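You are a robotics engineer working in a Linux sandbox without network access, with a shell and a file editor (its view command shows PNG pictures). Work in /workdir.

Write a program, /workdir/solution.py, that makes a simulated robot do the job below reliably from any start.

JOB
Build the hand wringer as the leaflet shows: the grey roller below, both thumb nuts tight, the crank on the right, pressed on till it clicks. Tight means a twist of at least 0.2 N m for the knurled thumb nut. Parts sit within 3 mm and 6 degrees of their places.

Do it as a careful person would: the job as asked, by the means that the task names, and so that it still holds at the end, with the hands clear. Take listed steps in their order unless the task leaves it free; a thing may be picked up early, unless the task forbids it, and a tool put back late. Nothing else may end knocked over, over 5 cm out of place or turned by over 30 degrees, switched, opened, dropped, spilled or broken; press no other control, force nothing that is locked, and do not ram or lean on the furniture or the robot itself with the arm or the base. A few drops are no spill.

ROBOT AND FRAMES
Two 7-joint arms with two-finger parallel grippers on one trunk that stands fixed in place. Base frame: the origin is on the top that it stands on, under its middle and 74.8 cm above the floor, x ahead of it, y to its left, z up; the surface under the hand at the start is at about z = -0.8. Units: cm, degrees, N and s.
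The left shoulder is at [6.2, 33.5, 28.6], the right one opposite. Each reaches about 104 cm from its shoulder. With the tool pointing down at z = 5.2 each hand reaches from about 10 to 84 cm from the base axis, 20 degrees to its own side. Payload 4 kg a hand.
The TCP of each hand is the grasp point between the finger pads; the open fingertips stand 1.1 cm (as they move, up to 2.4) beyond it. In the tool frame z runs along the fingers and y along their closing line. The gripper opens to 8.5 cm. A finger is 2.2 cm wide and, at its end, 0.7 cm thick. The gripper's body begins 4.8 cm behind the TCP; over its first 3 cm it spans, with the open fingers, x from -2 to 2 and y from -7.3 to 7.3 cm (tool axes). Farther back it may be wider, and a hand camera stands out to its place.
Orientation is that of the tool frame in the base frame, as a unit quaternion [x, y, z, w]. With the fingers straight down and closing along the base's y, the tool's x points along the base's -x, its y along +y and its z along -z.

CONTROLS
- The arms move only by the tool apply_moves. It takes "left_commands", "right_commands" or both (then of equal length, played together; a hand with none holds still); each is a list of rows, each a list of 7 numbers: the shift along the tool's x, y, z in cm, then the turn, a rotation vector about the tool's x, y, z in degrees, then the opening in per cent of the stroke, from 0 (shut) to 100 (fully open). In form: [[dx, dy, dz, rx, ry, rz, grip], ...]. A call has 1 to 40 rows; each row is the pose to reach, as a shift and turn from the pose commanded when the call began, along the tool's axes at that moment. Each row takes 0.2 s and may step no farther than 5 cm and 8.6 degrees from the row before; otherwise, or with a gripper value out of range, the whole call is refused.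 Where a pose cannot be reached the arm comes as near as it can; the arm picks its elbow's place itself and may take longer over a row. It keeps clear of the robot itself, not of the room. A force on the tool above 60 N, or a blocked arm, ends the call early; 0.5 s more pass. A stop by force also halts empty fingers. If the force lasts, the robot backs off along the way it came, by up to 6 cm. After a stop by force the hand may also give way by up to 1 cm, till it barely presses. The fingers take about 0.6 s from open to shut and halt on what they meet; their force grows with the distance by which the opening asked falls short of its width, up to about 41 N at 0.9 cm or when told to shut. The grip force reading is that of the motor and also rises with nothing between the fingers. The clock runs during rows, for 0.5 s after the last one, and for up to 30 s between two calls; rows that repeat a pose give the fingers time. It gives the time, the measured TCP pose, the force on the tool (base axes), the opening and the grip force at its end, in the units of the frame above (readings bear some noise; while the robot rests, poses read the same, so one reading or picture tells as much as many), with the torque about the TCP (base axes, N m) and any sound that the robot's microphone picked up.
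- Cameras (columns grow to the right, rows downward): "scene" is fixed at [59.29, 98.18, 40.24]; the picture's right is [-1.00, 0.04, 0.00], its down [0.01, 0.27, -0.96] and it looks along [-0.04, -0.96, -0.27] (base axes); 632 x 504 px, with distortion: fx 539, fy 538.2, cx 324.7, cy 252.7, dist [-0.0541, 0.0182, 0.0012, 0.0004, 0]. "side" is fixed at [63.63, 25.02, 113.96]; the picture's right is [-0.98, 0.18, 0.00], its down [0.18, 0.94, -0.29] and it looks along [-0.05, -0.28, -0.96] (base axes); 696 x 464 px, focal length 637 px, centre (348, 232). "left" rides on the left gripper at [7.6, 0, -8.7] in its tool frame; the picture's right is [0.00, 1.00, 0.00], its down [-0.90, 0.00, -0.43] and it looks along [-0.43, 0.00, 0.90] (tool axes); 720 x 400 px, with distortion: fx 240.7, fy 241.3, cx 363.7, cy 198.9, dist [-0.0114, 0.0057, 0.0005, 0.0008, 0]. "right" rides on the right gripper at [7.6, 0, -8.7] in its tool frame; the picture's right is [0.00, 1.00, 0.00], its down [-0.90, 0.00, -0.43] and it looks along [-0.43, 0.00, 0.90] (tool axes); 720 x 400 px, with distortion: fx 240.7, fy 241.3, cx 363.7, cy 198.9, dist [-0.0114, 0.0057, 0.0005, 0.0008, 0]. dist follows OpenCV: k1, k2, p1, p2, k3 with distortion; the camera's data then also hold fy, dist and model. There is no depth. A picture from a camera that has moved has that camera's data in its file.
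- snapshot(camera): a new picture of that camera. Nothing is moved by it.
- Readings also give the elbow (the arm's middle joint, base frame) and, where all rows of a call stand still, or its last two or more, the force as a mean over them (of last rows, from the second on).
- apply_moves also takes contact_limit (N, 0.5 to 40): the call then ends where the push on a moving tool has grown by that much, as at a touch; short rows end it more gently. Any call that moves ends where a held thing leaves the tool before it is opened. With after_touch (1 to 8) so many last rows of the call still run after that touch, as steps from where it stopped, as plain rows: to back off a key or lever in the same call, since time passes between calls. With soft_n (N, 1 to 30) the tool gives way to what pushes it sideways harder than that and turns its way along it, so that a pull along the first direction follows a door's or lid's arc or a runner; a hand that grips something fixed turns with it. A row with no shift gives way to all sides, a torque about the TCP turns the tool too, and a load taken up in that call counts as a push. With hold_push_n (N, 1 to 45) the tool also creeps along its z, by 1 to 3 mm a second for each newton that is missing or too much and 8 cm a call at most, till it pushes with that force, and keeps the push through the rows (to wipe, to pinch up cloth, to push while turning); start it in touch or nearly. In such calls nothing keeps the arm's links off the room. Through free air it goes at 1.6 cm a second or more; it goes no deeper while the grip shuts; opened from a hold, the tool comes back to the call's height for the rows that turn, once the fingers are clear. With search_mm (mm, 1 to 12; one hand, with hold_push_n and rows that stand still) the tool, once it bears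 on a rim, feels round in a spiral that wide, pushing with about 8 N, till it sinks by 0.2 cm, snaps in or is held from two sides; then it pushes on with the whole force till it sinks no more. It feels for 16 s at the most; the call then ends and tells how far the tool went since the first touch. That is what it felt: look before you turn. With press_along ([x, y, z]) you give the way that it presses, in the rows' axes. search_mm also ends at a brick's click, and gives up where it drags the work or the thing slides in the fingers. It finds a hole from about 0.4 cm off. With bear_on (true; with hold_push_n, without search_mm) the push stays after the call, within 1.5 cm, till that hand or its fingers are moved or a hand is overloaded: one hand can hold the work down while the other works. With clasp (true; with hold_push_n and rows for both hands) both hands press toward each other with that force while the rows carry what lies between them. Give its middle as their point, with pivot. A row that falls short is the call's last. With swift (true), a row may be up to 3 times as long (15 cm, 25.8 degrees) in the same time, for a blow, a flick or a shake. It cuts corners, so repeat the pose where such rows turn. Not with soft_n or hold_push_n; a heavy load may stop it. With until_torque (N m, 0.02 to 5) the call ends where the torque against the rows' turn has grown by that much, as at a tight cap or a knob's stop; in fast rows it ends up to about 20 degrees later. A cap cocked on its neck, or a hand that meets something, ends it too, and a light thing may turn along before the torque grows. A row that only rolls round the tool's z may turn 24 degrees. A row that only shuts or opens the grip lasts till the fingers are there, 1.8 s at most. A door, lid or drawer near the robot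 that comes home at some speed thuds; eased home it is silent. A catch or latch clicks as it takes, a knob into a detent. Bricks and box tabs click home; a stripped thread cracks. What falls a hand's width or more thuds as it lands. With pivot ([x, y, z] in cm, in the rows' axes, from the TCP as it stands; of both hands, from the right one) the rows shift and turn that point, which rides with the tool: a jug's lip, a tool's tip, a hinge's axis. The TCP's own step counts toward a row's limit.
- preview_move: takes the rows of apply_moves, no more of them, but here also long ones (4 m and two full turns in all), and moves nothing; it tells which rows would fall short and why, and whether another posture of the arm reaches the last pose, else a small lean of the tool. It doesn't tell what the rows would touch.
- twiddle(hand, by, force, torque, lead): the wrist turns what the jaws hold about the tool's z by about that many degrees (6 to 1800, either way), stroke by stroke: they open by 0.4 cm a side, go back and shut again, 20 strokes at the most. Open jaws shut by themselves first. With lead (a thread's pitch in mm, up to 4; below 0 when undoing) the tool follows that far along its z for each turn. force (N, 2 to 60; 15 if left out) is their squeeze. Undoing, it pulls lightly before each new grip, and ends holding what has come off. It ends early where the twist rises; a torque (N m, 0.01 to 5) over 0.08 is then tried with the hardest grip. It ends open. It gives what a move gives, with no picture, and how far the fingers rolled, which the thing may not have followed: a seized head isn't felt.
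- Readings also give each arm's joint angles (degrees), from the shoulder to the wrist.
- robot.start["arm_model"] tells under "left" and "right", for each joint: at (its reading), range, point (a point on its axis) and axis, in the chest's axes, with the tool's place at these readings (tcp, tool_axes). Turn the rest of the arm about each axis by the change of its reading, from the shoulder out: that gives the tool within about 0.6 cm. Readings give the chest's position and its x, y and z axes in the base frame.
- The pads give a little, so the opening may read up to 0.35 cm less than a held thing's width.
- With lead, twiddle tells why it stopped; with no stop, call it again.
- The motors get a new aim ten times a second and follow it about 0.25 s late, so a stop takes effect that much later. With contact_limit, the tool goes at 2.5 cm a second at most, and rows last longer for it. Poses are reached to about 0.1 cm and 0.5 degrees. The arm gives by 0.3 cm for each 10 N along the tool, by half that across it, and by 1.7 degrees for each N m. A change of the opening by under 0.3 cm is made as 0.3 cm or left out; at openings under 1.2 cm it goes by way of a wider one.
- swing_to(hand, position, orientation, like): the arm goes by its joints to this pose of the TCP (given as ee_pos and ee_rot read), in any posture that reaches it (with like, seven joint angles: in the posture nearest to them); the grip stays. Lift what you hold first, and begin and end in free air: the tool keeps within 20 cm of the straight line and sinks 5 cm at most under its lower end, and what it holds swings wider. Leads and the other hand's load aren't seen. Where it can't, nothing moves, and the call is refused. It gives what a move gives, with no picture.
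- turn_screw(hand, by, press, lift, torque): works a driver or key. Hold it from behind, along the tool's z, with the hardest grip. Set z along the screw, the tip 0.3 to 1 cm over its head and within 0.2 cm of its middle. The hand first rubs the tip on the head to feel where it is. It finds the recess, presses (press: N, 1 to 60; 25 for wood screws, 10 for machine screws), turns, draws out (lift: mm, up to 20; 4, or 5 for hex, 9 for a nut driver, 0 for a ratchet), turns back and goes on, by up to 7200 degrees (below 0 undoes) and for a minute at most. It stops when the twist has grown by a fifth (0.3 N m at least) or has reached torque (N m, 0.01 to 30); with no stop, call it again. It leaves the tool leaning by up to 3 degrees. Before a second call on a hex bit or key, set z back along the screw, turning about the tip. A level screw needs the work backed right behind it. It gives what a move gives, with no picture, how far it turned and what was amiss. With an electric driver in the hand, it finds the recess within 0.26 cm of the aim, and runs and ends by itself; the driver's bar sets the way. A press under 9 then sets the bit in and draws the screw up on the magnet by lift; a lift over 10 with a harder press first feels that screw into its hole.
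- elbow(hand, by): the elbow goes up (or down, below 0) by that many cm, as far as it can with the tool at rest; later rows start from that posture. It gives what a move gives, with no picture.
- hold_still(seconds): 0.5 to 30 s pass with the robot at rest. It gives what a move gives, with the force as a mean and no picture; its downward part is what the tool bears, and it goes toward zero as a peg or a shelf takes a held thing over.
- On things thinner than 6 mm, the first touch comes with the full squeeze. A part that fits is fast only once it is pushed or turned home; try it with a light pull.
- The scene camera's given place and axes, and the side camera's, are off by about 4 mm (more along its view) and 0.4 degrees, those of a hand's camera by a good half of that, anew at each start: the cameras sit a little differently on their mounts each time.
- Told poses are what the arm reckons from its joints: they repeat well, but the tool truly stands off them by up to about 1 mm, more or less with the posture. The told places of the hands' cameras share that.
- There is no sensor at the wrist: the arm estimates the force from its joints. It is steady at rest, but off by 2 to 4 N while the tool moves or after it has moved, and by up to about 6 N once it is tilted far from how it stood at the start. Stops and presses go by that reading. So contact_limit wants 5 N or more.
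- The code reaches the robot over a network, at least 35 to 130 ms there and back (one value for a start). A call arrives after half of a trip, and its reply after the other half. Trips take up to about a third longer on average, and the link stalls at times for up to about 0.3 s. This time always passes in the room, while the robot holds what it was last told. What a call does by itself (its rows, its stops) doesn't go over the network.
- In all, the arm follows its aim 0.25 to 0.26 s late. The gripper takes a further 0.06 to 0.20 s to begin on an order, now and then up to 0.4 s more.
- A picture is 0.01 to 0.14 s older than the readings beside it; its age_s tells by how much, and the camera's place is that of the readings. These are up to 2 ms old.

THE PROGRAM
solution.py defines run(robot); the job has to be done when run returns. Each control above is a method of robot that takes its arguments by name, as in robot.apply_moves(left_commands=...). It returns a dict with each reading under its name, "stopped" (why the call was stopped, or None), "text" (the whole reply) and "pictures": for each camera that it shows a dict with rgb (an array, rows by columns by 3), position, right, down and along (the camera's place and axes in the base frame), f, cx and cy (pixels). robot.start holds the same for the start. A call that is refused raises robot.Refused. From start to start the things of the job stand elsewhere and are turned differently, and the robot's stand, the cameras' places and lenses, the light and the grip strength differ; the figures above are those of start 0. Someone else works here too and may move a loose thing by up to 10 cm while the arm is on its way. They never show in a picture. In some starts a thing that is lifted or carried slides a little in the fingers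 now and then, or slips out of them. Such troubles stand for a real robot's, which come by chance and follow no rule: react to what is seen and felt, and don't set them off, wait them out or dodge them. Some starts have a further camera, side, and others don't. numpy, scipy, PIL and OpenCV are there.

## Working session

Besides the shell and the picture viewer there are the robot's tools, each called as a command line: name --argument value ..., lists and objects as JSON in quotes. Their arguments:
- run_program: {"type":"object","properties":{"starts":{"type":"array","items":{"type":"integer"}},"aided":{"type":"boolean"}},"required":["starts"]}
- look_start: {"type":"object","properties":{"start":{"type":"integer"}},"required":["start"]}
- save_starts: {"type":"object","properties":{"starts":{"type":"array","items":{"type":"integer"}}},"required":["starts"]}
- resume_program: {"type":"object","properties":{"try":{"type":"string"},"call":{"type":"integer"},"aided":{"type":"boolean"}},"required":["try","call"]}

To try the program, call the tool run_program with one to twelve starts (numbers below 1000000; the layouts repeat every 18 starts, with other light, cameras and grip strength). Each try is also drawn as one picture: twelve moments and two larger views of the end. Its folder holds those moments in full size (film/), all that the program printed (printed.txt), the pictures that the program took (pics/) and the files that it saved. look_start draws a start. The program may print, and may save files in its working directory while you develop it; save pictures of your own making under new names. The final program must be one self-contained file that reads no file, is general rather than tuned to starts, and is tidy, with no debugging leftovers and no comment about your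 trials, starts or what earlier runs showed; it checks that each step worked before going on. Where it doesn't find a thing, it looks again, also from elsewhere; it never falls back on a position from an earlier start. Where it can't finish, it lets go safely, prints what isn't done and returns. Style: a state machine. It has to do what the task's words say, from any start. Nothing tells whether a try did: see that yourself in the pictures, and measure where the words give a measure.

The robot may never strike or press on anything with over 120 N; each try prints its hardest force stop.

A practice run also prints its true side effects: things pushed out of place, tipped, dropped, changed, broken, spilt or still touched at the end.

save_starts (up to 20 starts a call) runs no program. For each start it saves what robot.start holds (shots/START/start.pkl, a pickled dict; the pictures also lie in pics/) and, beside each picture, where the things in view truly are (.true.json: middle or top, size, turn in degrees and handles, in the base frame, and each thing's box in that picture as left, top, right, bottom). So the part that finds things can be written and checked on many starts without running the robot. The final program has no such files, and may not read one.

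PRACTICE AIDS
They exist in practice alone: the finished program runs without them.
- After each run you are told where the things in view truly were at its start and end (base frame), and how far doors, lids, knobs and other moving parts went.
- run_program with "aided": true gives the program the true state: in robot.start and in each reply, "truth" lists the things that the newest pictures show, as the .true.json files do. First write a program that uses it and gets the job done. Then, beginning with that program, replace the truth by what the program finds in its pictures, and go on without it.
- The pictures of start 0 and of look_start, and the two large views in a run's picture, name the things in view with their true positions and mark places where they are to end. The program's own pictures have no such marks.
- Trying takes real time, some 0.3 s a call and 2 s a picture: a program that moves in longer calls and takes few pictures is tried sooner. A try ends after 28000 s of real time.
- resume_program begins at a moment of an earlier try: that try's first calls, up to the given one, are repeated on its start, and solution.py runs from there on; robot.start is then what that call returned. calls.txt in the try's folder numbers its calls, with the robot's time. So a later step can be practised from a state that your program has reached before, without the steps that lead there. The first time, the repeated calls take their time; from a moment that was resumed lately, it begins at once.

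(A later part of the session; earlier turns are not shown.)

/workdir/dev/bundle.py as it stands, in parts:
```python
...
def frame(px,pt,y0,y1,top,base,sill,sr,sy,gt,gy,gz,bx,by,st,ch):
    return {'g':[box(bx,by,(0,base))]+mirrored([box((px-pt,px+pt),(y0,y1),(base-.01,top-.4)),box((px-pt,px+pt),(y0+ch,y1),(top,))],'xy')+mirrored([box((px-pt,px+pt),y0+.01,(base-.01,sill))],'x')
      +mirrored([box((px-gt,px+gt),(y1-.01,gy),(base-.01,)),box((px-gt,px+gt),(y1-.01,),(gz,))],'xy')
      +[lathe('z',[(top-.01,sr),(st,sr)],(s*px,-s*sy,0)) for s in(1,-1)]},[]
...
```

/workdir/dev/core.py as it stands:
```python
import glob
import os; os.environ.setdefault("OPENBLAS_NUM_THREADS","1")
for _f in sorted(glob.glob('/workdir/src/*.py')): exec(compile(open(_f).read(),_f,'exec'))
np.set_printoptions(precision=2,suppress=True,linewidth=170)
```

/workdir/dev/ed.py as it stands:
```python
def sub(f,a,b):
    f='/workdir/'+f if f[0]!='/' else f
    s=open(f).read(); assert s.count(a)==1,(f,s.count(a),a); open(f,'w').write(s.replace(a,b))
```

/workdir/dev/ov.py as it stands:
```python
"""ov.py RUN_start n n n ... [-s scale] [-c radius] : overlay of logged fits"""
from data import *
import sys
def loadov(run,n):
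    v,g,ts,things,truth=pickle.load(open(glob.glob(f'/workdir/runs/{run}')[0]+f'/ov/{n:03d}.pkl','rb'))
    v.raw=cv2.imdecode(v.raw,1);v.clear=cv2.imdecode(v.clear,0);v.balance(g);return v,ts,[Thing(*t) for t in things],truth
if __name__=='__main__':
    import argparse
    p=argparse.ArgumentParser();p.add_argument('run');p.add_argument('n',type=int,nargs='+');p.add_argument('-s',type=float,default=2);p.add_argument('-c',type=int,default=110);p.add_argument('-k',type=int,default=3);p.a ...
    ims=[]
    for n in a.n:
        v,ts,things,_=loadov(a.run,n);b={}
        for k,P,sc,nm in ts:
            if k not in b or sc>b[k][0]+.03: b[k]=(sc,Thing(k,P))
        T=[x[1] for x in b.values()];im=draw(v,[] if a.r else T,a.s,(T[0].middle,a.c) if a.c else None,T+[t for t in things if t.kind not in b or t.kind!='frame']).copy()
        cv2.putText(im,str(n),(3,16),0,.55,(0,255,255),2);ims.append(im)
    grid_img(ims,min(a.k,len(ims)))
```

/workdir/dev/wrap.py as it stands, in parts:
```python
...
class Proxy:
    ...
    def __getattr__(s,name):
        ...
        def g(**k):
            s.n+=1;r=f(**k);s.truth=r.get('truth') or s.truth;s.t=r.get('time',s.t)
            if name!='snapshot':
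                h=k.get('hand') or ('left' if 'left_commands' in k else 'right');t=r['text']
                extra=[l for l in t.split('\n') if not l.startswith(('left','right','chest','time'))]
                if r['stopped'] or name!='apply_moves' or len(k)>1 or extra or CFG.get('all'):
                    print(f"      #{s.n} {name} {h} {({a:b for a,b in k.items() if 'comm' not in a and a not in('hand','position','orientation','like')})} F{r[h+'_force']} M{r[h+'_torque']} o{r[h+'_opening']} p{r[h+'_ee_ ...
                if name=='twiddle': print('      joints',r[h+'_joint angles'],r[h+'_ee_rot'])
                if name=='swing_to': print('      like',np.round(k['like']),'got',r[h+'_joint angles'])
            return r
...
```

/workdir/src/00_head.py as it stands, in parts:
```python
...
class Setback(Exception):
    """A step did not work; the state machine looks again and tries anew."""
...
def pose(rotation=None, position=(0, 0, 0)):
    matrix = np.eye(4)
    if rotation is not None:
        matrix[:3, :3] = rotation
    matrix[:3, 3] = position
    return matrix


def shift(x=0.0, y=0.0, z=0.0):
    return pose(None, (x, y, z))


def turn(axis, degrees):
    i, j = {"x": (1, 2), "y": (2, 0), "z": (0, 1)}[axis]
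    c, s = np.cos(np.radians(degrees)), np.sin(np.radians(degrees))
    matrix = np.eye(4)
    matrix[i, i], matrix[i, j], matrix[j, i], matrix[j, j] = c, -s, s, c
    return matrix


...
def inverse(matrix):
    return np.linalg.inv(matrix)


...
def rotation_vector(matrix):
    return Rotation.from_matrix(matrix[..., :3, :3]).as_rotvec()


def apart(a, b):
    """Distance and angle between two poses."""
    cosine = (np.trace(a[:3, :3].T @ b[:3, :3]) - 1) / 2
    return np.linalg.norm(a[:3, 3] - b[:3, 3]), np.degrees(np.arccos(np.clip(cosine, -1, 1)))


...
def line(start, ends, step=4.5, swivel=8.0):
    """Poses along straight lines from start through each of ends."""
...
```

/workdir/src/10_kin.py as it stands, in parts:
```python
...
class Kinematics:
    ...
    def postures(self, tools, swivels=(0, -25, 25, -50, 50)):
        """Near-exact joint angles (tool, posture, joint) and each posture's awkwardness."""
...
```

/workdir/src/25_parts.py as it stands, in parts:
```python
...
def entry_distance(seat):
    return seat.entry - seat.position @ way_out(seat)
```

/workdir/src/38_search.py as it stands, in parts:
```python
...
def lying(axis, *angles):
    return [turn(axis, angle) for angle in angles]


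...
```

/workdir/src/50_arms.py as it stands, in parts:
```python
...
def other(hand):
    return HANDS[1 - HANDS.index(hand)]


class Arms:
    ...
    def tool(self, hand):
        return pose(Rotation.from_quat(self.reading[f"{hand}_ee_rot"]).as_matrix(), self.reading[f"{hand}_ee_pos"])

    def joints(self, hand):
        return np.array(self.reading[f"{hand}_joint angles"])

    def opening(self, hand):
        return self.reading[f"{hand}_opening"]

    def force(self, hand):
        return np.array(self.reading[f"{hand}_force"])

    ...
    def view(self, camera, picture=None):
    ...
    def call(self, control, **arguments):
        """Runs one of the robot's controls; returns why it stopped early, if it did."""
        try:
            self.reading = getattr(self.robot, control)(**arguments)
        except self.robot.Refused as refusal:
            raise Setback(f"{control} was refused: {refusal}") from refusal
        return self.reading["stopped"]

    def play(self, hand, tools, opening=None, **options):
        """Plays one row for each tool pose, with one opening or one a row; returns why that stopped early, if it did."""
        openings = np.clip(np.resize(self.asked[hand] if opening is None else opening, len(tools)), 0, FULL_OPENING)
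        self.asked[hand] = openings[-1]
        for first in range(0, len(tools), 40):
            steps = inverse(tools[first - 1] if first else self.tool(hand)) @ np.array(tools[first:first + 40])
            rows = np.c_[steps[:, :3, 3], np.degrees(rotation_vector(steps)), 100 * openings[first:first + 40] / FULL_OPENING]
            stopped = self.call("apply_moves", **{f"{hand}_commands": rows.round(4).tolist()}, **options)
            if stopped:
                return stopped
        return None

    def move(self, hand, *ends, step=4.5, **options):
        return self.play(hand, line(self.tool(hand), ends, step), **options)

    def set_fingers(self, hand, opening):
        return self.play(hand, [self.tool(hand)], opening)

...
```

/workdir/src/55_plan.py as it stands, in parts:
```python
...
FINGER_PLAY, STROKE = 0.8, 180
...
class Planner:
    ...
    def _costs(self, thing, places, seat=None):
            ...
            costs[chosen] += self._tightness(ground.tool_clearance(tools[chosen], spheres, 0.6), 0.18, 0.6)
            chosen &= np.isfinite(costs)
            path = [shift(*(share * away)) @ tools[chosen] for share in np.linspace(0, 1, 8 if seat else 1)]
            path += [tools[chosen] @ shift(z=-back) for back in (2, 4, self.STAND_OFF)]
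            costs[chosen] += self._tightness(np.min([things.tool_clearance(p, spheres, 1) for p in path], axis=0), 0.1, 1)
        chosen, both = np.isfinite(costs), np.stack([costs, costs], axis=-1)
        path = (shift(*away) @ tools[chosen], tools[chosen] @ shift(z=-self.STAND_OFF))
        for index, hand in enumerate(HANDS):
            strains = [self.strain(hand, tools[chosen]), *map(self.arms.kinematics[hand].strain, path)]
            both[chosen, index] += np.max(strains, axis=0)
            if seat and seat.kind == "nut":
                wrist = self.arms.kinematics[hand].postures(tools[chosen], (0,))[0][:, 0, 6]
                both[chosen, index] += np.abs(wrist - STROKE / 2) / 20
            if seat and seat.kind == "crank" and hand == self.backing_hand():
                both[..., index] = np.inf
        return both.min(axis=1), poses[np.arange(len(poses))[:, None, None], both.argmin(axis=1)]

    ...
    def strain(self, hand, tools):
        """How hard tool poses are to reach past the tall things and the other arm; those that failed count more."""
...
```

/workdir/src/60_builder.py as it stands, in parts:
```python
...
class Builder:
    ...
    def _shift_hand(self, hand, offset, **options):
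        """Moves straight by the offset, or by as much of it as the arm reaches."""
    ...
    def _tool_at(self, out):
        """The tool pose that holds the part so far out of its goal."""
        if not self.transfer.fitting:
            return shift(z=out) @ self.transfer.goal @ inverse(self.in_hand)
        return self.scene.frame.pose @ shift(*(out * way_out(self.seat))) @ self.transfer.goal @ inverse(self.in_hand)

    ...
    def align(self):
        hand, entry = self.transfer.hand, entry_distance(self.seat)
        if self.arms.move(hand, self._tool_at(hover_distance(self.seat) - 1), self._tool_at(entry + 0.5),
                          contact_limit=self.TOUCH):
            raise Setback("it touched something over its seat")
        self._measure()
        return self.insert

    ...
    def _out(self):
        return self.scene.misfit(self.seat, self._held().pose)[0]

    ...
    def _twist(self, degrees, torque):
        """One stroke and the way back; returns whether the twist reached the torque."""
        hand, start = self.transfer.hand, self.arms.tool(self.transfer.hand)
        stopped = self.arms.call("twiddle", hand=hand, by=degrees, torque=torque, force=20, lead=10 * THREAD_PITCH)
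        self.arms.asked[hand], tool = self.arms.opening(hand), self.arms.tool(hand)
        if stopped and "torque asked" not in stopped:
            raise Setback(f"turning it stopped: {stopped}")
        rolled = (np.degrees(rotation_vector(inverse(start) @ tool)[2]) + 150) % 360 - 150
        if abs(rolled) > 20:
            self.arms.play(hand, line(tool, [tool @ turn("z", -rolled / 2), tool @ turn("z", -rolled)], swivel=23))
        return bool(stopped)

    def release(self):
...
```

```bash
cd /workdir && cat runs/023_start8/log.txt | cut -c1-230; ls runs/023_start8/ov
```

```text
  [147] choose t=0 cpu=1 
== left thumb nut: right cost 2.4 fitting True lean 0>0 w2.58
  [147] approach t=0 cpu=1 
    search nut 0.90 err[-0.01 -0.04 -0.06] tilt1/0 yaw-18.3
  [150] grip t=321 cpu=1 
      #151 apply_moves right {'contact_limit': 8.0} F[0.8, 0.2, -2.1] M[0.0, 0.17, -0.13] o4.65 p[67.86, -1.69, 3.66] 
  [152] lift t=326 cpu=1 
  [153] carry_over t=327 cpu=1 
    fit nut 0.82 d[ 0.03 -0.01 -0.  ][ 0.  -0.2 -0. ] err[-0.05 -0.    0.03] tilt0/1 yaw-17.6
    search nut 0.83 err[-0.09  0.06  0.13] tilt0/1 yaw-17.6
    fit frame 0.76 d[-0.11  0.09 -0.01][-0.  -0.   0.5] err[-0.02  0.02 -0.04] tilt0/0 yaw-0.1
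  [155] align t=329 cpu=2 [2.91 0.15 0.41]
      #156 apply_moves right {'contact_limit': 8.0} F[1.1, 0.1, -2.2] M[-0.03, 0.42, -0.09] o2.51 p[48.35, 1.18, 19.6] 
    fit nut 0.81 d[-0.03  0.   -0.02][-0.  -0.2 -0. ] err[ 0.   -0.07 -0.09] tilt0/1 yaw-18.2
    search nut 0.82 err[-0.05  0.01  0.04] tilt1/1 yaw-18.2
    fit frame 0.72 d[ 0.01 -0.03  0.  ][ 0. -0. -0.] err[-0.01 -0.   -0.03] tilt0/0 yaw-0.1
  [157] insert t=331 cpu=2 [1.17 0.02 0.24]
      #158 apply_moves right {'contact_limit': 8.0} F[1.6, -1.4, -2.3] M[0.19, 0.42, -0.01] o2.51 p[48.34, 1.13, 19.09] stopped in row 7 (right hand): the force on the tool changed by as much as was asked; the commanded pose now l
  [158] run_down t=333 cpu=2 [0.66 0.02 0.11]
  [169] tighten t=407 cpu=2 
      #170 twiddle right {'by': 180, 'torque': 0.25, 'force': 20, 'lead': 1.0} F[0.6, 1.5, -2.0] M[-0.12, 0.34, -0.12] o3.83 p[48.29, 1.35, 18.57] fingers rolled: 180.0 | strokes: 2
      joints [33.6, 37.9, -9.2, 75.9, 5.7, 66.5, -99.9] [0.88, -0.476, -0.003, -0.004]
      #172 twiddle right {'by': 180, 'torque': 0.25, 'force': 20, 'lead': 1.0} F[0.7, 0.2, -2.0] M[-0.06, 0.32, -0.2] o3.8 p[48.31, 1.32, 18.53] fingers rolled: 2.0 | strokes: 2 | stopped: the twist at the wrist rose to the torque
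      joints [6.6, 60.5, -79.1, 74.7, 58.5, 87.8, 35.5] [0.548, 0.836, 0.004, -0.004]
      #173 twiddle right {'by': 30, 'torque': 0.38, 'force': 20, 'lead': 1.0} F[1.1, -0.1, -1.6] M[0.09, 0.34, -0.12] o3.83 p[48.31, 1.36, 18.51] fingers rolled: 11.0 | strokes: 2 | stopped: the twist at the wrist rose to the torq
      joints [7.3, 57.9, -74.3, 74.9, 54.8, 84.7, 18.6] [0.678, 0.735, 0.004, -0.003]
    search nut 0.85 err[-0.01  0.   -0.05] tilt0/0 yaw-37.1
    search nut 0.86 err[-0.01  0.05  0.04] tilt1/0 yaw-37.1
  [175] choose t=445 cpu=2 
== right thumb nut: left cost 2.5 fitting True lean 0>0 w2.58
  [175] approach t=445 cpu=2 
    search nut 0.85 err[ 0.06 -0.06 -0.07] tilt1/0 yaw-41.3
  [178] grip t=455 cpu=2 
      #179 apply_moves left {'contact_limit': 8.0} F[2.7, 0.6, 0.2] M[-0.04, 0.39, 0.27] o4.55 p[71.82, 12.82, 3.63] 
  [180] lift t=460 cpu=2 
  [181] carry_over t=461 cpu=2 
    fit nut 0.76 d[ 0.05 -0.    0.01][-0. -0. -0.] err[-0.04  0.04 -0.09] tilt0/2 yaw-41.9
    search nut 0.78 err[-0.06 -0.03 -0.01] tilt1/2 yaw-41.9
    fit frame 0.70 d[0.12 0.03 0.09][ 0.   0.  -0.1] err[0.01 0.02 0.05] tilt0/0 yaw-0.2
  [183] align t=467 cpu=3 [2.88 0.16 0.4 ]
      #184 apply_moves left {'contact_limit': 8.0} F[1.5, -1.9, -1.8] M[0.28, 0.39, -0.03] o2.51 p[56.21, 19.03, 19.79] 
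    fit nut 0.77 d[-0.01  0.   -0.01][-0.   0.1 -0. ] err[0.01 0.09 0.  ] tilt0/2 yaw-42.3
    search nut 0.78 err[-0.02 -0.01  0.13] tilt2/2 yaw-42.3
    fit frame 0.76 d[-0.01  0.01  0.07][ 0.  0. -0.] err[0.   0.03 0.03] tilt0/0 yaw-0.2
  [185] insert t=468 cpu=3 [1.3  0.02 0.17]
      #186 apply_moves left {'contact_limit': 8.0} F[1.9, -0.6, -0.7] M[0.13, 0.42, 0.21] o2.51 p[56.22, 19.04, 19.14] stopped in row 10 (left hand): the force on the tool changed by as much as was asked; the commanded pose now li
  [186] run_down t=472 cpu=3 [0.65 0.01 0.19]
  [197] tighten t=486 cpu=3 
      #198 twiddle left {'by': 180, 'torque': 0.25, 'force': 20, 'lead': 1.0} F[2.0, 0.0, -1.7] M[0.18, 0.4, 0.09] o0.0 p[55.38, 19.45, 19.19] fingers rolled: 0.0 | strokes: 0 | stopped: the grip shut on nothing
      joints [-20.8, 64.7, -90.9, 81.7, 65.0, 93.8, 3.7] [0.84, -0.543, 0.005, 0.002]
right thumb nut: turning it stopped: the grip shut on nothing
  [198] recover t=503 cpu=3 
  [198] give_up t=503 cpu=3 
not done: right thumb nut, crank
150.pkl
155.pkl
157.pkl
175.pkl
178.pkl
183.pkl
185.pkl
```

```bash
cd /workdir && tail -16 runs/023_start8/calls.txt; cd dev; cat > e1.py <<'E'
from core import *
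def T(P,*names):
    print('   truth',[(t['name'][-5:],t['centre'],t['yaw'],t['tilt']) for t in P.truth if any(n in t['name'] for n in names)])
def go(B,P):
    h=hand=B.transfer.hand;A=B.arms;A.reading=P._r.start;width=A.opening(h)
    print('  ',A.joints(h),A.tool(h)[:3,3])
    rolls, lead = np.r_[np.linspace(0, STROKE, 9), STROKE], THREAD_PITCH * STROKE / 360
    forth = [shift(z=min(roll / 200, 0.15 + lead * roll / STROKE)) @ turn("z", roll) for roll in rolls]
    back = [shift(z=lead) @ turn("z", STROKE - roll) for roll in rolls]
    openings = [width - 0.2] * (len(forth) + 1) + [width + 1.2] * len(back)
    for i in range(2):
        A.play(hand, A.tool(hand) @ [*forth, back[0], *back], openings);print('  ',A.reading['text'].replace('\n',' | '))
        v=A.view(h);T(P,'nut','frame')
E
echo '{"save":[],"resume":"/workdir/runs/023_start8/st185_insert.pkl","exp":"e1"}' > cfg.json
```

```text
183 466.9 s snapshot
184 468.5 s apply_moves
185 468.6 s snapshot
186 471.9 s apply_moves
187 476.0 s apply_moves
188 477.1 s apply_moves
189 478.2 s apply_moves
190 479.2 s apply_moves
191 480.2 s apply_moves
192 481.2 s apply_moves
193 482.2 s apply_moves
194 483.3 s apply_moves
195 484.3 s apply_moves
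196 485.3 s apply_moves
197 486.3 s apply_moves
198 503.0 s twiddle
```

resume_program --try "023_start8" --call 186 --aided true

```text
start 8: the program ran to its end; ended at 478 s after 4 calls; force stops 0; side effects: pb nut1 is still touched; picture: runs/024_start8/film.png
truly, at the start (base frame, cm): bearing liner middle [51.9, -22.2, 4.8], turned -168.0 degrees; pressure block middle [67.0, -20.3, 2.3], turned 80.0 degrees; wringer spring middle [55.8, 32.0, 1.8], turned -98.0 degrees; bearing liner middle [54.9, -10.8, 4.8], turned 118.0 degrees; pressure block middle [57.0, 38.8, 3.2], turned 19.0 degrees; wringer spring middle [49.0, 40.5, 1.8], turned -115.0 degrees; grey roller middle [60.3, -15.8, 2.7], turned -12.0 degrees; yellow roller middle [70.2, 29.2, 2.7], turned -12.0 degrees; top bar middle [36.8, -20.5, 1.9], turned -155.0 degrees; knurled thumb nut middle [67.8, -1.6, 1.6], turned -39.0 degrees; knurled thumb nut middle [71.7, 12.9, 1.6], turned -136.0 degrees; wringer crank middle [61.3, 33.9, 1.8], turned -123.0 degrees; hand wringer leaflet middle [25.6, 18.0, 13.1], turned 68.0 degrees; wringer frame middle [52.2, 10.1, 8.6], turned 78.0 degrees; wringer board middle [56.1, 9.2, 1.3], turned 78.0 degrees; canning lid middle [18.8, -53.8, 20.9], turned 158.0 degrees
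truly, at the end (base frame, cm): bearing liner middle [50.3, 0.8, 7.0], turned -102.0 degrees; pressure block middle [54.3, 19.4, 11.8], turned 78.0 degrees; wringer spring middle [54.2, 19.4, 13.6], turned -127.0 degrees; bearing liner middle [54.4, 19.4, 7.0], turned 78.0 degrees; pressure block middle [50.2, 0.8, 11.8], turned -102.0 degrees; wringer spring middle [50.2, 0.8, 13.6], turned 125.0 degrees; grey roller middle [52.3, 10.1, 4.7], turned -12.0 degrees; yellow roller middle [52.6, 11.1, 8.7], turned -12.0 degrees; top bar middle [52.3, 10.1, 16.0], turned -102.0 degrees; knurled thumb nut middle [48.3, 1.2, 16.4], turned -65.0 degrees; knurled thumb nut middle [56.2, 19.0, 17.0], turned -111.0 degrees; wringer crank middle [61.3, 33.9, 1.8], turned -123.0 degrees; wringer frame middle [52.3, 10.1, 8.6], turned 78.0 degrees; wringer board middle [56.2, 9.2, 1.3], turned 78.0 degrees; canning lid middle [18.8, -53.8, 20.9], turned 158.0 degrees; canning lid middle [9.0, -51.6, 20.9], turned 158.0 degrees
truly, parts that move: jar sealer pump slides from 0 (shut) to 40 (open) mm: -0 at the start, -0 to -0 on the way, -0 at the end
```

```bash
cd /workdir && cat runs/024_start8/log.txt | cut -c1-1230
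```

```text
   [ -7.6  40.8 -41.9  79.9  28.   69.7  65.4] [56.24 19.05 19.14]
   time: 476.1 | left_ee_pos: [56.22, 18.93, 19.08] | left_ee_rot: [0.53, 0.848, 0.002, 0.004] | left_force: [3.1, -3.2, 2.1] | left_torque: [0.21, 0.18, -0.02] | left_opening: 2.51 | left_grip_force: 22.4 | left_joint angles: [-14.3, 82.1, -116.7, 80.1, 86.7, 117.3, 175.6] | left_elbow: [46.01, 44.7, 34.89] | left hand out of reach, approached as far as the arm can: row 8 (row 8: joint 6, 7 at its end (1 is at the shoulder); short by 0.1 cm and 16.0 degrees) | right_ee_pos: [22.22, -50.06, 42.03] | right_ee_rot: [1.0, 0.003, 0.001, 0.0] | right_force: [2.2, 0.7, -2.4] | right_torque: [-0.06, 0.46, -0.27] | right_opening: 3.83 | right_grip_force: 0.1 | right_joint angles: [-115.4, -17.2, -45.1, 94.0, -12.3, 98.1, 70.3] | right_elbow: [10.89, -20.99, 68.62] | left joints allow a turn about the tool's z of: [0.0, -360.0] | chest position: [0.0, 0.0, 28.58] | chest axes: [[1.0, 0.0, 0.0], [0.0, 1.0, 0.0], [0.0, 0.0, 1.0]]
   truth [('b nut', [48.3, 1.2, 16.4], -65.0, 0), ('b nut', [56.2, 19.0, 17.0], -111.0, 0), ('frame', [52.3, 10.1, 8.6], 78.0, 0)]
   time: 477.3 | left_ee_pos: [56.22, 18.93, 19.08] | left_ee_rot: [0.53, 0.848, 0.002, 0.005] | left_force: [5.2, -4.7, 3.6] | left_torque: [0.21, 0.19, -0.02] | left_opening: 2.51 | left_grip_force: 22.6 | left_joint angles: [-14.4, 82.1, -116.7, 80.3, 86.7, 117.2, 175.6] | left_elbow: [45.9, 44.8, 34.9] | left hand out of reach, approached as far as the arm can: row 2 (row 2: joint 6, 7 at its end (1 is at the shoulder); short by 0.1 cm and 22.0 degrees) | right_ee_pos: [22.22, -50.07, 42.03] | right_ee_rot: [1.0, 0.003, 0.001, 0.0] | right_force: [2.2, 0.7, -2.4] | right_torque: [-0.07, 0.46, -0.27] | right_opening: 3.83 | right_grip_force: 0.0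 | right_joint angles: [-115.4, -17.2, -45.1, 94.0, -12.3, 98.1, 70.3] | right_elbow: [10.89, -21.09, 68.59] | left joints allow a turn about the tool's z of: [0.0, -360.0] | chest position: [0.0, 0.0, 28.58] | chest axes: [[1.0, 0.0, 0.0], [0.0, 1.0, 0.0], [0.0, 0.0, 1.0]]
   truth [('b nut', [48.3, 1.2, 16.4], -65.0, 0), ('b nut', [56.2, 19.0, 17.0], -111.0, 0), ('frame', [52.3, 10.1, 8.6], 78.0, 0)]
```

```bash
cd /workdir/dev && python3 - <<'E'
from ed import sub
sub('src/55_plan.py','''                wrist = self.arms.kinematics[hand].postures(tools[chosen], (0,))[0][:, 0, 6]
                both[chosen, index] += np.abs(wrist - STROKE / 2) / 20
''','''                wrist = kinematics.signs[6] * kinematics.postures(tools[chosen], (0,))[0][:, 0, 6]
                both[chosen, index] += np.abs(wrist + STROKE / 2) / 20
''')
sub('src/55_plan.py','''            strains = [self.strain(hand, tools[chosen]), *map(self.arms.kinematics[hand].strain, path)]
            both[chosen, index] += np.max(strains, axis=0)
''','''            kinematics = self.arms.kinematics[hand]
            both[chosen, index] += np.max([self.strain(hand, tools[chosen]), *map(kinematics.strain, path)], axis=0)
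''')
sub('src/50_arms.py','''            if stopped:
                return stopped
        return None
''','''            distance, angle = apart(self.tool(hand), tools[first + len(steps) - 1])
            if stopped or ("out of reach" in self.reading["text"] and (distance > 0.4 or angle > 2)):
                return stopped or "out of reach"
        return None
''')
sub('src/60_builder.py','''        hand, start = self.transfer.hand, self.arms.tool(self.transfer.hand)
        stopped = self.arms.call("twiddle", hand=hand, by=degrees, torque=torque, force=20, lead=10 * THREAD_PITCH)
        self.arms.asked[hand], tool = self.arms.opening(hand), self.arms.tool(hand)
        if stopped and "torque asked" not in stopped:
            raise Setback(f"turning it stopped: {stopped}")
        rolled = (np.degrees(rotation_vector(inverse(start) @ tool)[2]) + 150) % 360 - 150
        if abs(rolled) > 20:
            self.arms.play(hand, line(tool, [tool @ turn("z", -rolled / 2), tool @ turn("z", -rolled)], swivel=23))
        return bool(stopped)
''','''        hand, tool = self.transfer.hand, self.arms.tool(self.transfer.hand)
        back = self.arms.kinematics[hand].signs[6] * self.arms.joints(hand)[6] + STROKE / 3
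        if back > 60:
            self.arms.play(hand, line(tool, tool @ lying("z", -back / 2, -back), swivel=15))
        stopped = self.arms.call("twiddle", hand=hand, by=degrees, torque=torque, force=20, lead=10 * THREAD_PITCH)
        self.arms.asked[hand] = self.arms.opening(hand)
        if stopped and "torque asked" not in stopped:
            raise Setback(f"turning it stopped: {stopped}")
        return bool(stopped)
''')
sub('src/60_builder.py','"""One stroke and the way back; returns','"""One stroke, from where the wrist has room for it; returns')
sub('src/60_builder.py','''        hand, entry = self.transfer.hand, entry_distance(self.seat)
        if self.arms.move(''','''        hand, entry = self.transfer.hand, entry_distance(self.seat)
        if self.seat.kind == "nut":
            self.arms.call("elbow", hand=hand, by=20)
        if self.arms.move(''')
sub('dev/wrap.py',"if not l.startswith(('left','right','chest','time'))]","if not l.startswith(('left_','right_','chest','time'))]")
sub('dev/wrap.py',"if name=='twiddle': print","if name in('twiddle','elbow'): print")
E
echo '{"save":["choose","recover","insert","back_up","tighten"],"stop":11,"at":"insert","resume":"/workdir/runs/023_start8/st175_choose.pkl"}' > cfg.json
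```

```text
(no output)
```

resume_program --try "023_start8" --call 175 --aided true

```text
start 8: the program ran to its end; ended at 615 s after 43 calls; force stops 0; side effects: pb crank is still touched; picture: runs/025_start8/film.png
truly, at the start (base frame, cm): bearing liner middle [51.9, -22.2, 4.8], turned -168.0 degrees; pressure block middle [67.0, -20.3, 2.3], turned 80.0 degrees; wringer spring middle [55.8, 32.0, 1.8], turned -98.0 degrees; bearing liner middle [54.9, -10.8, 4.8], turned 118.0 degrees; pressure block middle [57.0, 38.8, 3.2], turned 19.0 degrees; wringer spring middle [49.0, 40.5, 1.8], turned -115.0 degrees; grey roller middle [60.3, -15.8, 2.7], turned -12.0 degrees; yellow roller middle [70.2, 29.2, 2.7], turned -12.0 degrees; top bar middle [36.8, -20.5, 1.9], turned -155.0 degrees; knurled thumb nut middle [67.8, -1.6, 1.6], turned -39.0 degrees; knurled thumb nut middle [71.7, 12.9, 1.6], turned -136.0 degrees; wringer crank middle [61.3, 33.9, 1.8], turned -123.0 degrees; hand wringer leaflet middle [25.6, 18.0, 13.1], turned 68.0 degrees; wringer frame middle [52.2, 10.1, 8.6], turned 78.0 degrees; wringer board middle [56.1, 9.2, 1.3], turned 78.0 degrees; canning lid middle [18.8, -53.8, 20.9], turned 158.0 degrees
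truly, at the end (base frame, cm): bearing liner middle [50.3, 0.8, 7.0], turned -102.0 degrees; pressure block middle [54.3, 19.4, 11.8], turned 78.0 degrees; wringer spring middle [54.2, 19.4, 13.6], turned -128.0 degrees; bearing liner middle [54.4, 19.4, 7.0], turned 78.0 degrees; pressure block middle [50.2, 0.8, 11.8], turned -102.0 degrees; wringer spring middle [50.2, 0.8, 13.6], turned 125.0 degrees; grey roller middle [52.3, 10.1, 4.7], turned -12.0 degrees; yellow roller middle [52.6, 11.0, 8.7], turned -12.0 degrees; top bar middle [52.3, 10.1, 16.0], turned -103.0 degrees; knurled thumb nut middle [48.4, 1.2, 16.4], turned -65.0 degrees; knurled thumb nut middle [56.2, 18.9, 16.4], turned 7.0 degrees; wringer crank middle [53.2, 26.5, 8.8], turned 168.0 degrees; wringer frame middle [52.3, 10.1, 8.6], turned 78.0 degrees; wringer board middle [56.2, 9.2, 1.3], turned 78.0 degrees; hand wringer leaflet middle [25.6, 18.0, 13.1], turned 68.0 degrees
truly, parts that move: jar sealer pump slides from 0 (shut) to 40 (open) mm: -0 at the start, -0 to -0 on the way, -0 at the end
crank: the frame is not where it stood
not done: crank
```

```bash
cd /workdir && cat runs/025_start8/log.txt | cut -c1-230; ls runs/025_start8/ov | xargs
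```

```text
  [175] choose t=0 cpu=1 
== right thumb nut: left cost 2.5 fitting True lean 0>0 w2.58
  [175] approach t=0 cpu=1 
      #176 apply_moves right {} F[1.2, 0.2, -1.5] M[-0.01, 0.29, -0.18] o3.83 p[22.24, -50.08, 41.97] right joints allow a turn about the tool's z of: [290.0, -120.0]
      #177 apply_moves left {} F[2.1, 0.0, -0.3] M[0.18, 0.61, 0.09] o4.55 p[71.65, 12.83, 9.52] left joints allow a turn about the tool's z of: [120.0, -250.0]
    search nut 0.85 err[ 0.01 -0.   -0.06] tilt0/0 yaw-41.3
  [178] grip t=455 cpu=1 
      #179 apply_moves left {'contact_limit': 8.0} F[2.7, 0.3, -0.9] M[0.1, 0.39, 0.22] o4.55 p[71.77, 12.95, 3.68] left joints allow a turn about the tool's z of: [120.0, -260.0]
      #180 apply_moves left {} F[3.0, 0.3, -0.9] M[-0.08, 0.55, 0.06] o2.51 p[71.74, 12.95, 3.68] left joints allow a turn about the tool's z of: [120.0, -260.0]
  [180] lift t=460 cpu=1 
      #181 apply_moves left {} F[1.2, 0.6, -0.9] M[0.02, 0.36, 0.0] o2.51 p[71.77, 12.93, 9.73] left joints allow a turn about the tool's z of: [120.0, -250.0]
  [181] carry_over t=461 cpu=1 
      #182 apply_moves left {} F[0.3, -2.1, -2.6] M[0.32, 0.23, 0.08] o2.51 p[56.09, 18.93, 21.48] left joints allow a turn about the tool's z of: [310.0, -120.0]
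    fit nut 0.67 d[-0.04 -0.01 -0.03][-0.  -0.2 -0. ] err[-0.01 -0.05 -0.03] tilt0/1 yaw-42.1
    search nut 0.68 err[0.   0.02 0.09] tilt0/1 yaw-42.1
    fit frame 0.78 d[ 0.08 -0.01  0.03][-0.  -0.  -0.1] err[-0.03 -0.01 -0.  ] tilt0/0 yaw-0.2
  [183] align t=466 cpu=1 [3.01 0.1  0.1 ]
      #184 elbow left {'by': 20} F[0.3, -2.1, -2.6] M[0.32, 0.24, 0.08] o2.51 p[56.11, 18.92, 21.47] left hand out of reach, approached as far as the arm can: row 1
      joints [21.4, 32.9, 9.7, 78.8, -5.3, 68.9, -89.2] [0.778, 0.628, 0.002, -0.002]
      #185 apply_moves left {'contact_limit': 8.0} F[1.5, -0.1, 0.0] M[0.02, 0.27, 0.11] o2.51 p[56.14, 18.93, 19.71] left joints allow a turn about the tool's z of: [310.0, -120.0]
    fit nut 0.68 d[ 0.03 -0.01 -0.  ][-0.  -0.3 -0. ] err[-0.06 -0.02  0.01] tilt0/1 yaw-42.2
    search nut 0.68 err[-0.06 -0.    0.04] tilt2/1 yaw-42.2
    fit frame 0.74 d[-0.02 -0.01  0.03][ 0. -0.  0.] err[-0.05 -0.03 -0.  ] tilt0/0 yaw-0.2
  [186] insert t=469 cpu=2 [1.24 0.04 0.22]
      #187 apply_moves left {'contact_limit': 8.0} F[2.0, -0.6, 0.8] M[0.06, 0.34, 0.12] o2.51 p[56.19, 18.9, 19.11] left joints allow a turn about the tool's z of: [310.0, -120.0] | stopped in row 10 (left hand): the force on the
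  [187] run_down t=472 cpu=2 [0.64 0.02 0.29]
      #188 apply_moves left {} F[0.8, -0.8, 0.4] M[0.12, 0.36, 0.04] o3.76 p[56.16, 18.83, 19.06] left joints allow a turn about the tool's z of: [310.0, -130.0]
      #189 apply_moves left {} F[2.2, -1.7, -0.3] M[0.12, 0.46, -0.03] o3.76 p[56.18, 18.91, 18.95] left joints allow a turn about the tool's z of: [310.0, -130.0]
      #190 apply_moves left {} F[3.2, -1.3, 1.0] M[0.13, 0.58, 0.2] o3.76 p[56.2, 18.86, 18.92] left joints allow a turn about the tool's z of: [310.0, -130.0]
      #191 apply_moves left {} F[1.0, -0.5, -1.9] M[0.1, 0.3, 0.03] o3.76 p[56.23, 18.89, 18.9] left joints allow a turn about the tool's z of: [310.0, -130.0]
      #192 apply_moves left {} F[1.7, -1.8, 0.4] M[0.2, 0.34, 0.01] o3.76 p[56.24, 18.88, 18.85] left joints allow a turn about the tool's z of: [310.0, -130.0]
      #193 apply_moves left {} F[1.1, 0.4, -1.1] M[-0.05, 0.28, 0.13] o3.76 p[56.2, 18.87, 18.72] left joints allow a turn about the tool's z of: [310.0, -130.0]
      #194 apply_moves left {} F[2.2, -0.7, -1.5] M[0.18, 0.33, 0.2] o3.76 p[56.2, 18.88, 18.7] left joints allow a turn about the tool's z of: [310.0, -130.0]
      #195 apply_moves left {} F[1.0, 0.1, -1.1] M[-0.01, 0.19, 0.24] o3.7 p[56.21, 18.85, 18.66] left joints allow a turn about the tool's z of: [310.0, -130.0]
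      #196 apply_moves left {} F[1.7, -0.1, -1.8] M[0.13, 0.3, -0.06] o3.76 p[56.23, 18.84, 18.67] left joints allow a turn about the tool's z of: [310.0, -130.0]
      #197 apply_moves left {} F[3.4, -1.2, 0.6] M[0.1, 0.61, 0.14] o3.76 p[56.18, 18.85, 18.56] left joints allow a turn about the tool's z of: [310.0, -130.0]
      #198 apply_moves left {} F[1.6, -1.0, -2.3] M[0.21, 0.25, 0.13] o3.76 p[56.23, 18.86, 18.52] left joints allow a turn about the tool's z of: [310.0, -130.0]
  [198] tighten t=546 cpu=2 
      #199 twiddle left {'by': 180, 'torque': 0.25, 'force': 20, 'lead': 1.0} F[1.2, -2.0, 0.0] M[0.45, 0.38, 0.26] o3.8 p[56.33, 19.04, 18.48] fingers rolled: 180.0 | strokes: 2
      joints [17.3, 34.7, 3.0, 81.3, -1.7, 64.2, 88.4] [-0.626, 0.78, 0.001, 0.001]
      #200 apply_moves left {} F[2.9, 1.0, -0.9] M[-0.15, 0.65, -0.06] o3.8 p[56.28, 18.97, 18.51] left joints allow a turn about the tool's z of: [280.0, -160.0]
      #201 twiddle left {'by': 180, 'torque': 0.25, 'force': 20, 'lead': 1.0} F[1.8, -0.4, -0.7] M[0.11, 0.41, 0.03] o3.8 p[56.29, 18.99, 18.47] fingers rolled: 2.0 | strokes: 2 | stopped: the twist at the wrist rose to the torque
      joints [43.3, 41.1, 49.9, 82.8, -32.0, 70.8, -22.1] [0.961, 0.277, 0.002, 0.0]
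      #202 twiddle left {'by': 30, 'torque': 0.38, 'force': 20, 'lead': 1.0} F[1.3, 0.2, -0.3] M[0.02, 0.32, 0.17] o3.83 p[56.27, 18.97, 18.46] fingers rolled: 1.0 | strokes: 2 | stopped: the twist at the wrist rose to the torque 
      joints [41.8, 40.0, 46.3, 82.8, -29.5, 69.5, -13.1] [0.983, 0.183, 0.002, -0.001]
      #203 apply_moves left {} F[2.4, 0.0, -1.5] M[0.12, 0.5, -0.06] o3.83 p[56.28, 18.98, 22.47] left joints allow a turn about the tool's z of: [250.0, -180.0]
    search nut 0.67 err[-0.03  0.05 -0.03] tilt0/0 yaw-19.2
    search nut 0.69 err[-0.    0.04 -0.01] tilt2/0 yaw-19.2
  [204] choose t=583 cpu=2 
== crank: left cost 2.5 fitting True lean 13>15 w2.36
  [204] approach t=583 cpu=3 
      #205 apply_moves left {} F[1.8, -0.3, 0.5] M[0.05, 0.48, 0.11] o4.46 p[61.62, 36.31, 9.48] left joints allow a turn about the tool's z of: [190.0, -270.0]
    search crank 0.86 err[-0.02  0.03  0.01] tilt85/88 yaw-0.1
  [206] grip t=587 cpu=3 
      #207 apply_moves left {'contact_limit': 8.0} F[3.9, 0.1, 0.7] M[-0.04, 0.59, 0.16] o4.46 p[63.0, 35.82, 3.73] left joints allow a turn about the tool's z of: [190.0, -270.0]
      #208 apply_moves left {} F[3.9, 0.1, 1.0] M[-0.05, 0.61, 0.16] o2.41 p[62.98, 35.82, 3.72] left joints allow a turn about the tool's z of: [190.0, -270.0]
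  [208] lift t=592 cpu=3 
      #209 apply_moves left {} F[1.0, -0.9, -0.8] M[0.25, 0.2, -0.08] o2.41 p[62.94, 35.87, 9.84] left joints allow a turn about the tool's z of: [180.0, -260.0]
  [209] carry_over t=593 cpu=3 
      #210 apply_moves left {} F[2.9, -0.2, -0.6] M[0.25, 0.49, -0.05] o2.41 p[56.01, 27.5, 10.47] left joints allow a turn about the tool's z of: [120.0, -330.0]
    fit crank 0.69 d[ 0.05 -0.01  0.01][-0.2  1.4 -0.1] err[-0.02  0.01 -0.07] tilt90/91 yaw-0.3
    search crank 0.69 err[-0.03 -0.   -0.01] tilt90/91 yaw-0.3
    fit frame 0.73 d[0.1  0.02 0.09][ 0.   0.1 -0.1] err[ 0.05 -0.    0.06] tilt0/0 yaw-0.3
  [211] back_up t=596 cpu=3 [4.34 0.11 1.55]
      #212 apply_moves right {} F[1.2, 0.3, -1.0] M[-0.01, 0.3, -0.17] o0.0 p[22.25, -50.09, 41.96] right joints allow a turn about the tool's z of: [290.0, -120.0]
      #213 swing_to right {} F[2.4, -1.0, 0.3] M[-0.11, 0.26, 0.0] o0.0 p[48.64, -6.99, 20.94] 
      like [ -4.  39.   0. 122.  89. -68. -20.] got [-5.4, 39.2, -1.9, 122.1, 89.3, -67.6, -20.1]
      #214 swing_to right {} F[3.5, -1.2, -0.6] M[0.01, 0.39, 0.22] o0.0 p[48.62, -6.96, 8.77] 
      like [ -4.  58.   0. 120.  82. -70.  -2.] got [-6.2, 58.5, -3.0, 120.0, 83.0, -67.6, -1.3]
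      #215 apply_moves right {} F[3.2, 0.0, -0.9] M[-0.06, 0.32, 0.18] o0.0 p[48.62, -6.94, 8.77] right joints allow a turn about the tool's z of: [170.0, -180.0]
      #216 apply_moves right {'contact_limit': 8.0} F[1.3, -1.0, -1.5] M[0.16, 0.31, -0.09] o0.0 p[49.46, -3.02, 8.72] right joints allow a turn about the tool's z of: [180.0, -180.0]
  [216] align t=614 cpu=3 [4.33 0.1  1.55]
      #217 apply_moves left {'contact_limit': 8.0} F[3.1, 0.5, 0.5] M[0.0, 0.54, -0.13] o2.41 p[55.65, 25.61, 10.5] left joints allow a turn about the tool's z of: [120.0, -320.0]
    fit crank 0.70 d[ 0.   -0.   -0.01][-0.3  0.  -0.1] err[-0.07 -0.04 -0.02] tilt90/90 yaw-0.2
    search crank 0.70 err[-0.07 -0.06  0.05] tilt90/90 yaw-0.2
    fit frame 0.33 d[-0.05 -0.    0.01][ 0.  0. -0.] err[-0.01 -0.01 -0.02] tilt0/0 yaw-0.3
    search frame 0.34 err[-0.06 -0.19 -0.03] tilt0/0 yaw-0.3
crank: the frame is not where it stood
  [218] recover t=615 cpu=4 [2.46 0.05 0.09]
  [218] give_up t=615 cpu=4 [2.46 0.05 0.09]
not done: crank
178.pkl 183.pkl 186.pkl 204.pkl 206.pkl 211.pkl 218.pkl
```

```bash
cd /workdir/dev && python3 - <<'E'
from ed import sub
sub('dev/wrap.py',"('left_','right_','chest','time')","('left_','right_','chest','time','left joints','right joints')")
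E
python3 ov.py 025_start8 211 218 -k 2 -s 1 -c 0
```

```text
(no output)
```

View /workdir/v/a.png

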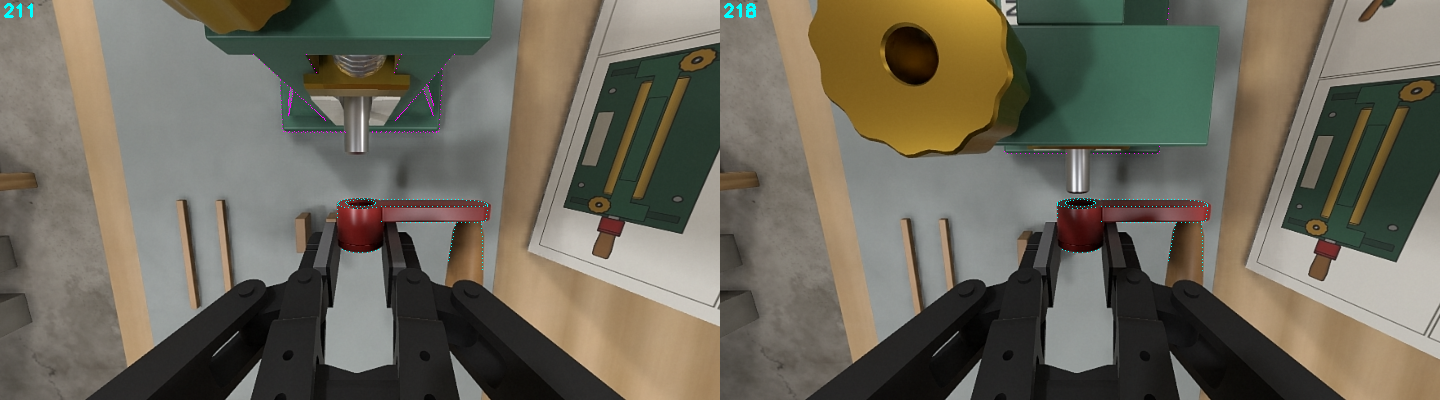

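```bash
cd /workdir/dev && cat > e1.py <<'E'
from core import *
def T(P,*names):
    print('   truth',[(t['name'][-12:],t['centre'],t['yaw'],t['tilt']) for t in P.truth if any(n in t['name'] for n in names)])
def go(B,P):
    h=hand=B.transfer.hand;A=B.arms;o=other(h);x=B.scene.frame.pose[:3,0]
    A.play(h,[B._tool_at(o) for o in np.arange(2.3,-.3,-.1)],contact_limit=8);print('  out',B._out())
    A.view('scene');T(P,'crank','frame','yellow')
    for i in range(9):
        rows={f'{k}_commands':[[*(A.tool(k)[:3,:3].T@x*s*d),0,0,0,0] for d in (.05,.1,.15,.15)] for k,s in ((h,-1),(o,1))}
        A.call('apply_moves',**rows);print('  out',round(B._out(),2),A.force(h)@x,A.force(o)@x,A.tool(o)[:3,3]@x)
        if 'click' in A.reading['text'] or A.reading['stopped']: print('  ',[k for k in A.reading if not k.startswith(('left_','right_'))]);break
    A.view('scene');T(P,'crank','frame','yellow');A.view(h)
E
echo '{"save":[],"resume":"/workdir/runs/025_start8/st218_recover.pkl","exp":"e1"}' > cfg.json
```

```text
(no output)
```

resume_program --try "025_start8" --call 218 --aided true

```text
start 8: the program ran to its end; ended at 635 s after 13 calls; force stops 0; side effects: pb top roller is still touched; pb crank is still touched; picture: runs/026_start8/film.png
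truly, at the start (base frame, cm): bearing liner middle [51.9, -22.2, 4.8], turned -168.0 degrees; pressure block middle [67.0, -20.3, 2.3], turned 80.0 degrees; wringer spring middle [55.8, 32.0, 1.8], turned -98.0 degrees; bearing liner middle [54.9, -10.8, 4.8], turned 118.0 degrees; pressure block middle [57.0, 38.8, 3.2], turned 19.0 degrees; wringer spring middle [49.0, 40.5, 1.8], turned -115.0 degrees; grey roller middle [60.3, -15.8, 2.7], turned -12.0 degrees; yellow roller middle [70.2, 29.2, 2.7], turned -12.0 degrees; top bar middle [36.8, -20.5, 1.9], turned -155.0 degrees; knurled thumb nut middle [67.8, -1.6, 1.6], turned -39.0 degrees; knurled thumb nut middle [71.7, 12.9, 1.6], turned -136.0 degrees; wringer crank middle [61.3, 33.9, 1.8], turned -123.0 degrees; hand wringer leaflet middle [25.6, 18.0, 13.1], turned 68.0 degrees; wringer frame middle [52.2, 10.1, 8.6], turned 78.0 degrees; wringer board middle [56.1, 9.2, 1.3], turned 78.0 degrees; canning lid middle [18.8, -53.8, 20.9], turned 158.0 degrees
truly, at the end (base frame, cm): bearing liner middle [50.4, 0.8, 7.0], turned -102.0 degrees; pressure block middle [54.3, 19.4, 11.9], turned 78.0 degrees; bearing liner middle [54.4, 19.4, 7.0], turned 78.0 degrees; pressure block middle [50.3, 0.9, 11.8], turned -102.0 degrees; wringer spring middle [50.2, 0.9, 13.5], turned 125.0 degrees; grey roller middle [52.3, 10.1, 4.7], turned -12.0 degrees; yellow roller middle [52.6, 11.1, 8.8], turned -12.0 degrees; top bar middle [52.3, 10.1, 16.0], turned -102.0 degrees; knurled thumb nut middle [48.4, 1.2, 16.4], turned -65.0 degrees; knurled thumb nut middle [56.3, 18.9, 16.4], turned 7.0 degrees; wringer crank middle [52.8, 24.3, 8.8], turned 168.0 degrees; wringer frame middle [52.3, 10.1,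 8.6], turned 78.0 degrees; wringer board middle [56.2, 9.2, 1.3], turned 78.0 degrees; hand wringer leaflet middle [25.6, 18.0, 13.1], turned 68.0 degrees
truly, parts that move: jar sealer pump slides from 0 (shut) to 40 (open) mm: -0 at the start, -0 to -0 on the way, -0 at the end
```

```bash
cd /workdir && cat runs/026_start8/log.txt | cut -c1-330; ls runs/026_start8/pics
```

```text
      #219 apply_moves left {'contact_limit': 8} F[1.5, 1.8, -1.6] M[0.13, 0.34, -0.18] o2.41 p[55.32, 23.41, 10.44] stopped in row 26 (left hand): the force on the tool changed by as much as was asked; the commanded pose now lies on the row's line, as far along as the tool got
  out 0.24010614721469103
   truth [('ellow roller', [52.6, 10.9, 8.7], -12.0, 90), ('ringer crank', [52.8, 24.3, 8.8], 168.0, 90), ('ringer frame', [52.3, 10.1, 8.6], 78.0, 0)]
      #221 apply_moves left {} F[1.2, 3.6, -1.9] M[0.12, 0.34, -0.16] o2.41 p[55.31, 23.41, 10.46] 
  out 0.24 3.7726277060338607 -2.9229694502293135 7.46093825809623
      #222 apply_moves left {} F[1.3, 5.3, -2.2] M[0.16, 0.24, -0.16] o2.41 p[55.3, 23.41, 10.47] 
  out 0.24 5.4549919131684526 -5.578348138478669 7.472835698205941
      #223 apply_moves left {} F[1.8, 8.0, -2.0] M[0.17, 0.24, -0.19] o2.41 p[55.28, 23.42, 10.5] 
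  out 0.25 8.199588186379522 -7.460626294336394 7.484733138315649
      #224 apply_moves left {} F[2.3, 10.2, -1.7] M[0.12, 0.26, -0.23] o2.41 p[55.32, 23.43, 10.46] 
  out 0.27 10.455625790963298 -10.213708450590516 7.523818658377901
      #225 apply_moves left {} F[2.9, 12.7, -1.9] M[0.21, 0.24, -0.23] o2.41 p[55.31, 23.43, 10.53] 
  out 0.28 13.026013736201117 -12.631179665249137 7.533589005178379
      #226 apply_moves left {} F[3.5, 13.5, -2.0] M[0.23, 0.24, -0.15] o2.41 p[55.29, 23.45, 10.51] 
  out 0.3 13.935277410944078 -15.286548021347627 7.567155265413362
      #227 apply_moves left {} F[2.8, 16.2, -1.9] M[0.27, 0.17, -0.16] o2.41 p[55.35, 23.43, 10.54] 
  out 0.3 16.42473614070672 -18.082151379484678 7.582443838826021
      #228 apply_moves left {} F[3.8, 17.5, -3.1] M[0.29, 0.23, -0.17] o2.41 p[55.31, 23.41, 10.53] heard: snap
  out 0.27 17.907497566334197 -19.650058530386634 7.625780445861482
      #229 apply_moves left {} F[4.2, 20.2, -3.0] M[0.28, 0.25, -0.15] o2.41 p[55.3, 23.44, 10.54] 
  out 0.3 20.630822906452938 -22.424411619733085 7.671244146206173
   truth [('ellow roller', [52.6, 11.1, 8.8], -12.0, 90), ('ringer crank', [52.8, 24.3, 8.8], 168.0, 90), ('ringer frame', [52.3, 10.1, 8.6], 78.0, 0)]
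266_left.json
266_left.png
269_scene.json
269_scene.png
279_scene.json
279_scene.png
280_left.json
280_left.png
```

```bash
cd /workdir/dev && cat > e1.py <<'E'
from core import *
def T(P,*names):
    print('   truth',[(t['name'][-12:],t['centre'],t['yaw'],t['tilt']) for t in P.truth if any(n in t['name'] for n in names)])
def go(B,P):
    h=hand=B.transfer.hand;A=B.arms;o=other(h);x=B.scene.frame.pose[:3,0];A.reading=P._r.start
    def sq(d):
        rows={f'{k}_commands':[[*(A.tool(k)[:3,:3].T@x*s*d*f),0,0,0,0] for f in (.33,.67,1,1)] for k,s in ((h,-1),(o,1))}
        A.call('apply_moves',**rows);print('  out',round(B._out(),2),np.round([A.force(h)@x,A.force(o)@x,A.tool(o)[:3,3]@x],2),A.tool(o)[:3,3],A.force(o),A.reading.get('heard'))
    tot=0
    for i in range(10):
        sq(.4);tot+=.4
        if A.force(h)@x>48 or A.reading['stopped']: break
    A.view('scene');T(P,'crank','frame','yellow');A.view(h)
    sq(-tot)
    A.set_fingers(h,3.4);A.view(h);T(P,'crank','frame','yellow')
    B._shift_hand(h,-6*A.tool(h)[:3,2]);B._shift_hand(o,-4*x)
    A.call('hold_still',seconds=3);A.view(h);A.view('scene');T(P,'crank','frame','yellow')
E
echo '{"save":[],"resume":"/workdir/runs/025_start8/st218_recover.pkl","exp":"e1"}' > cfg.json
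```

```text
(no output)
```

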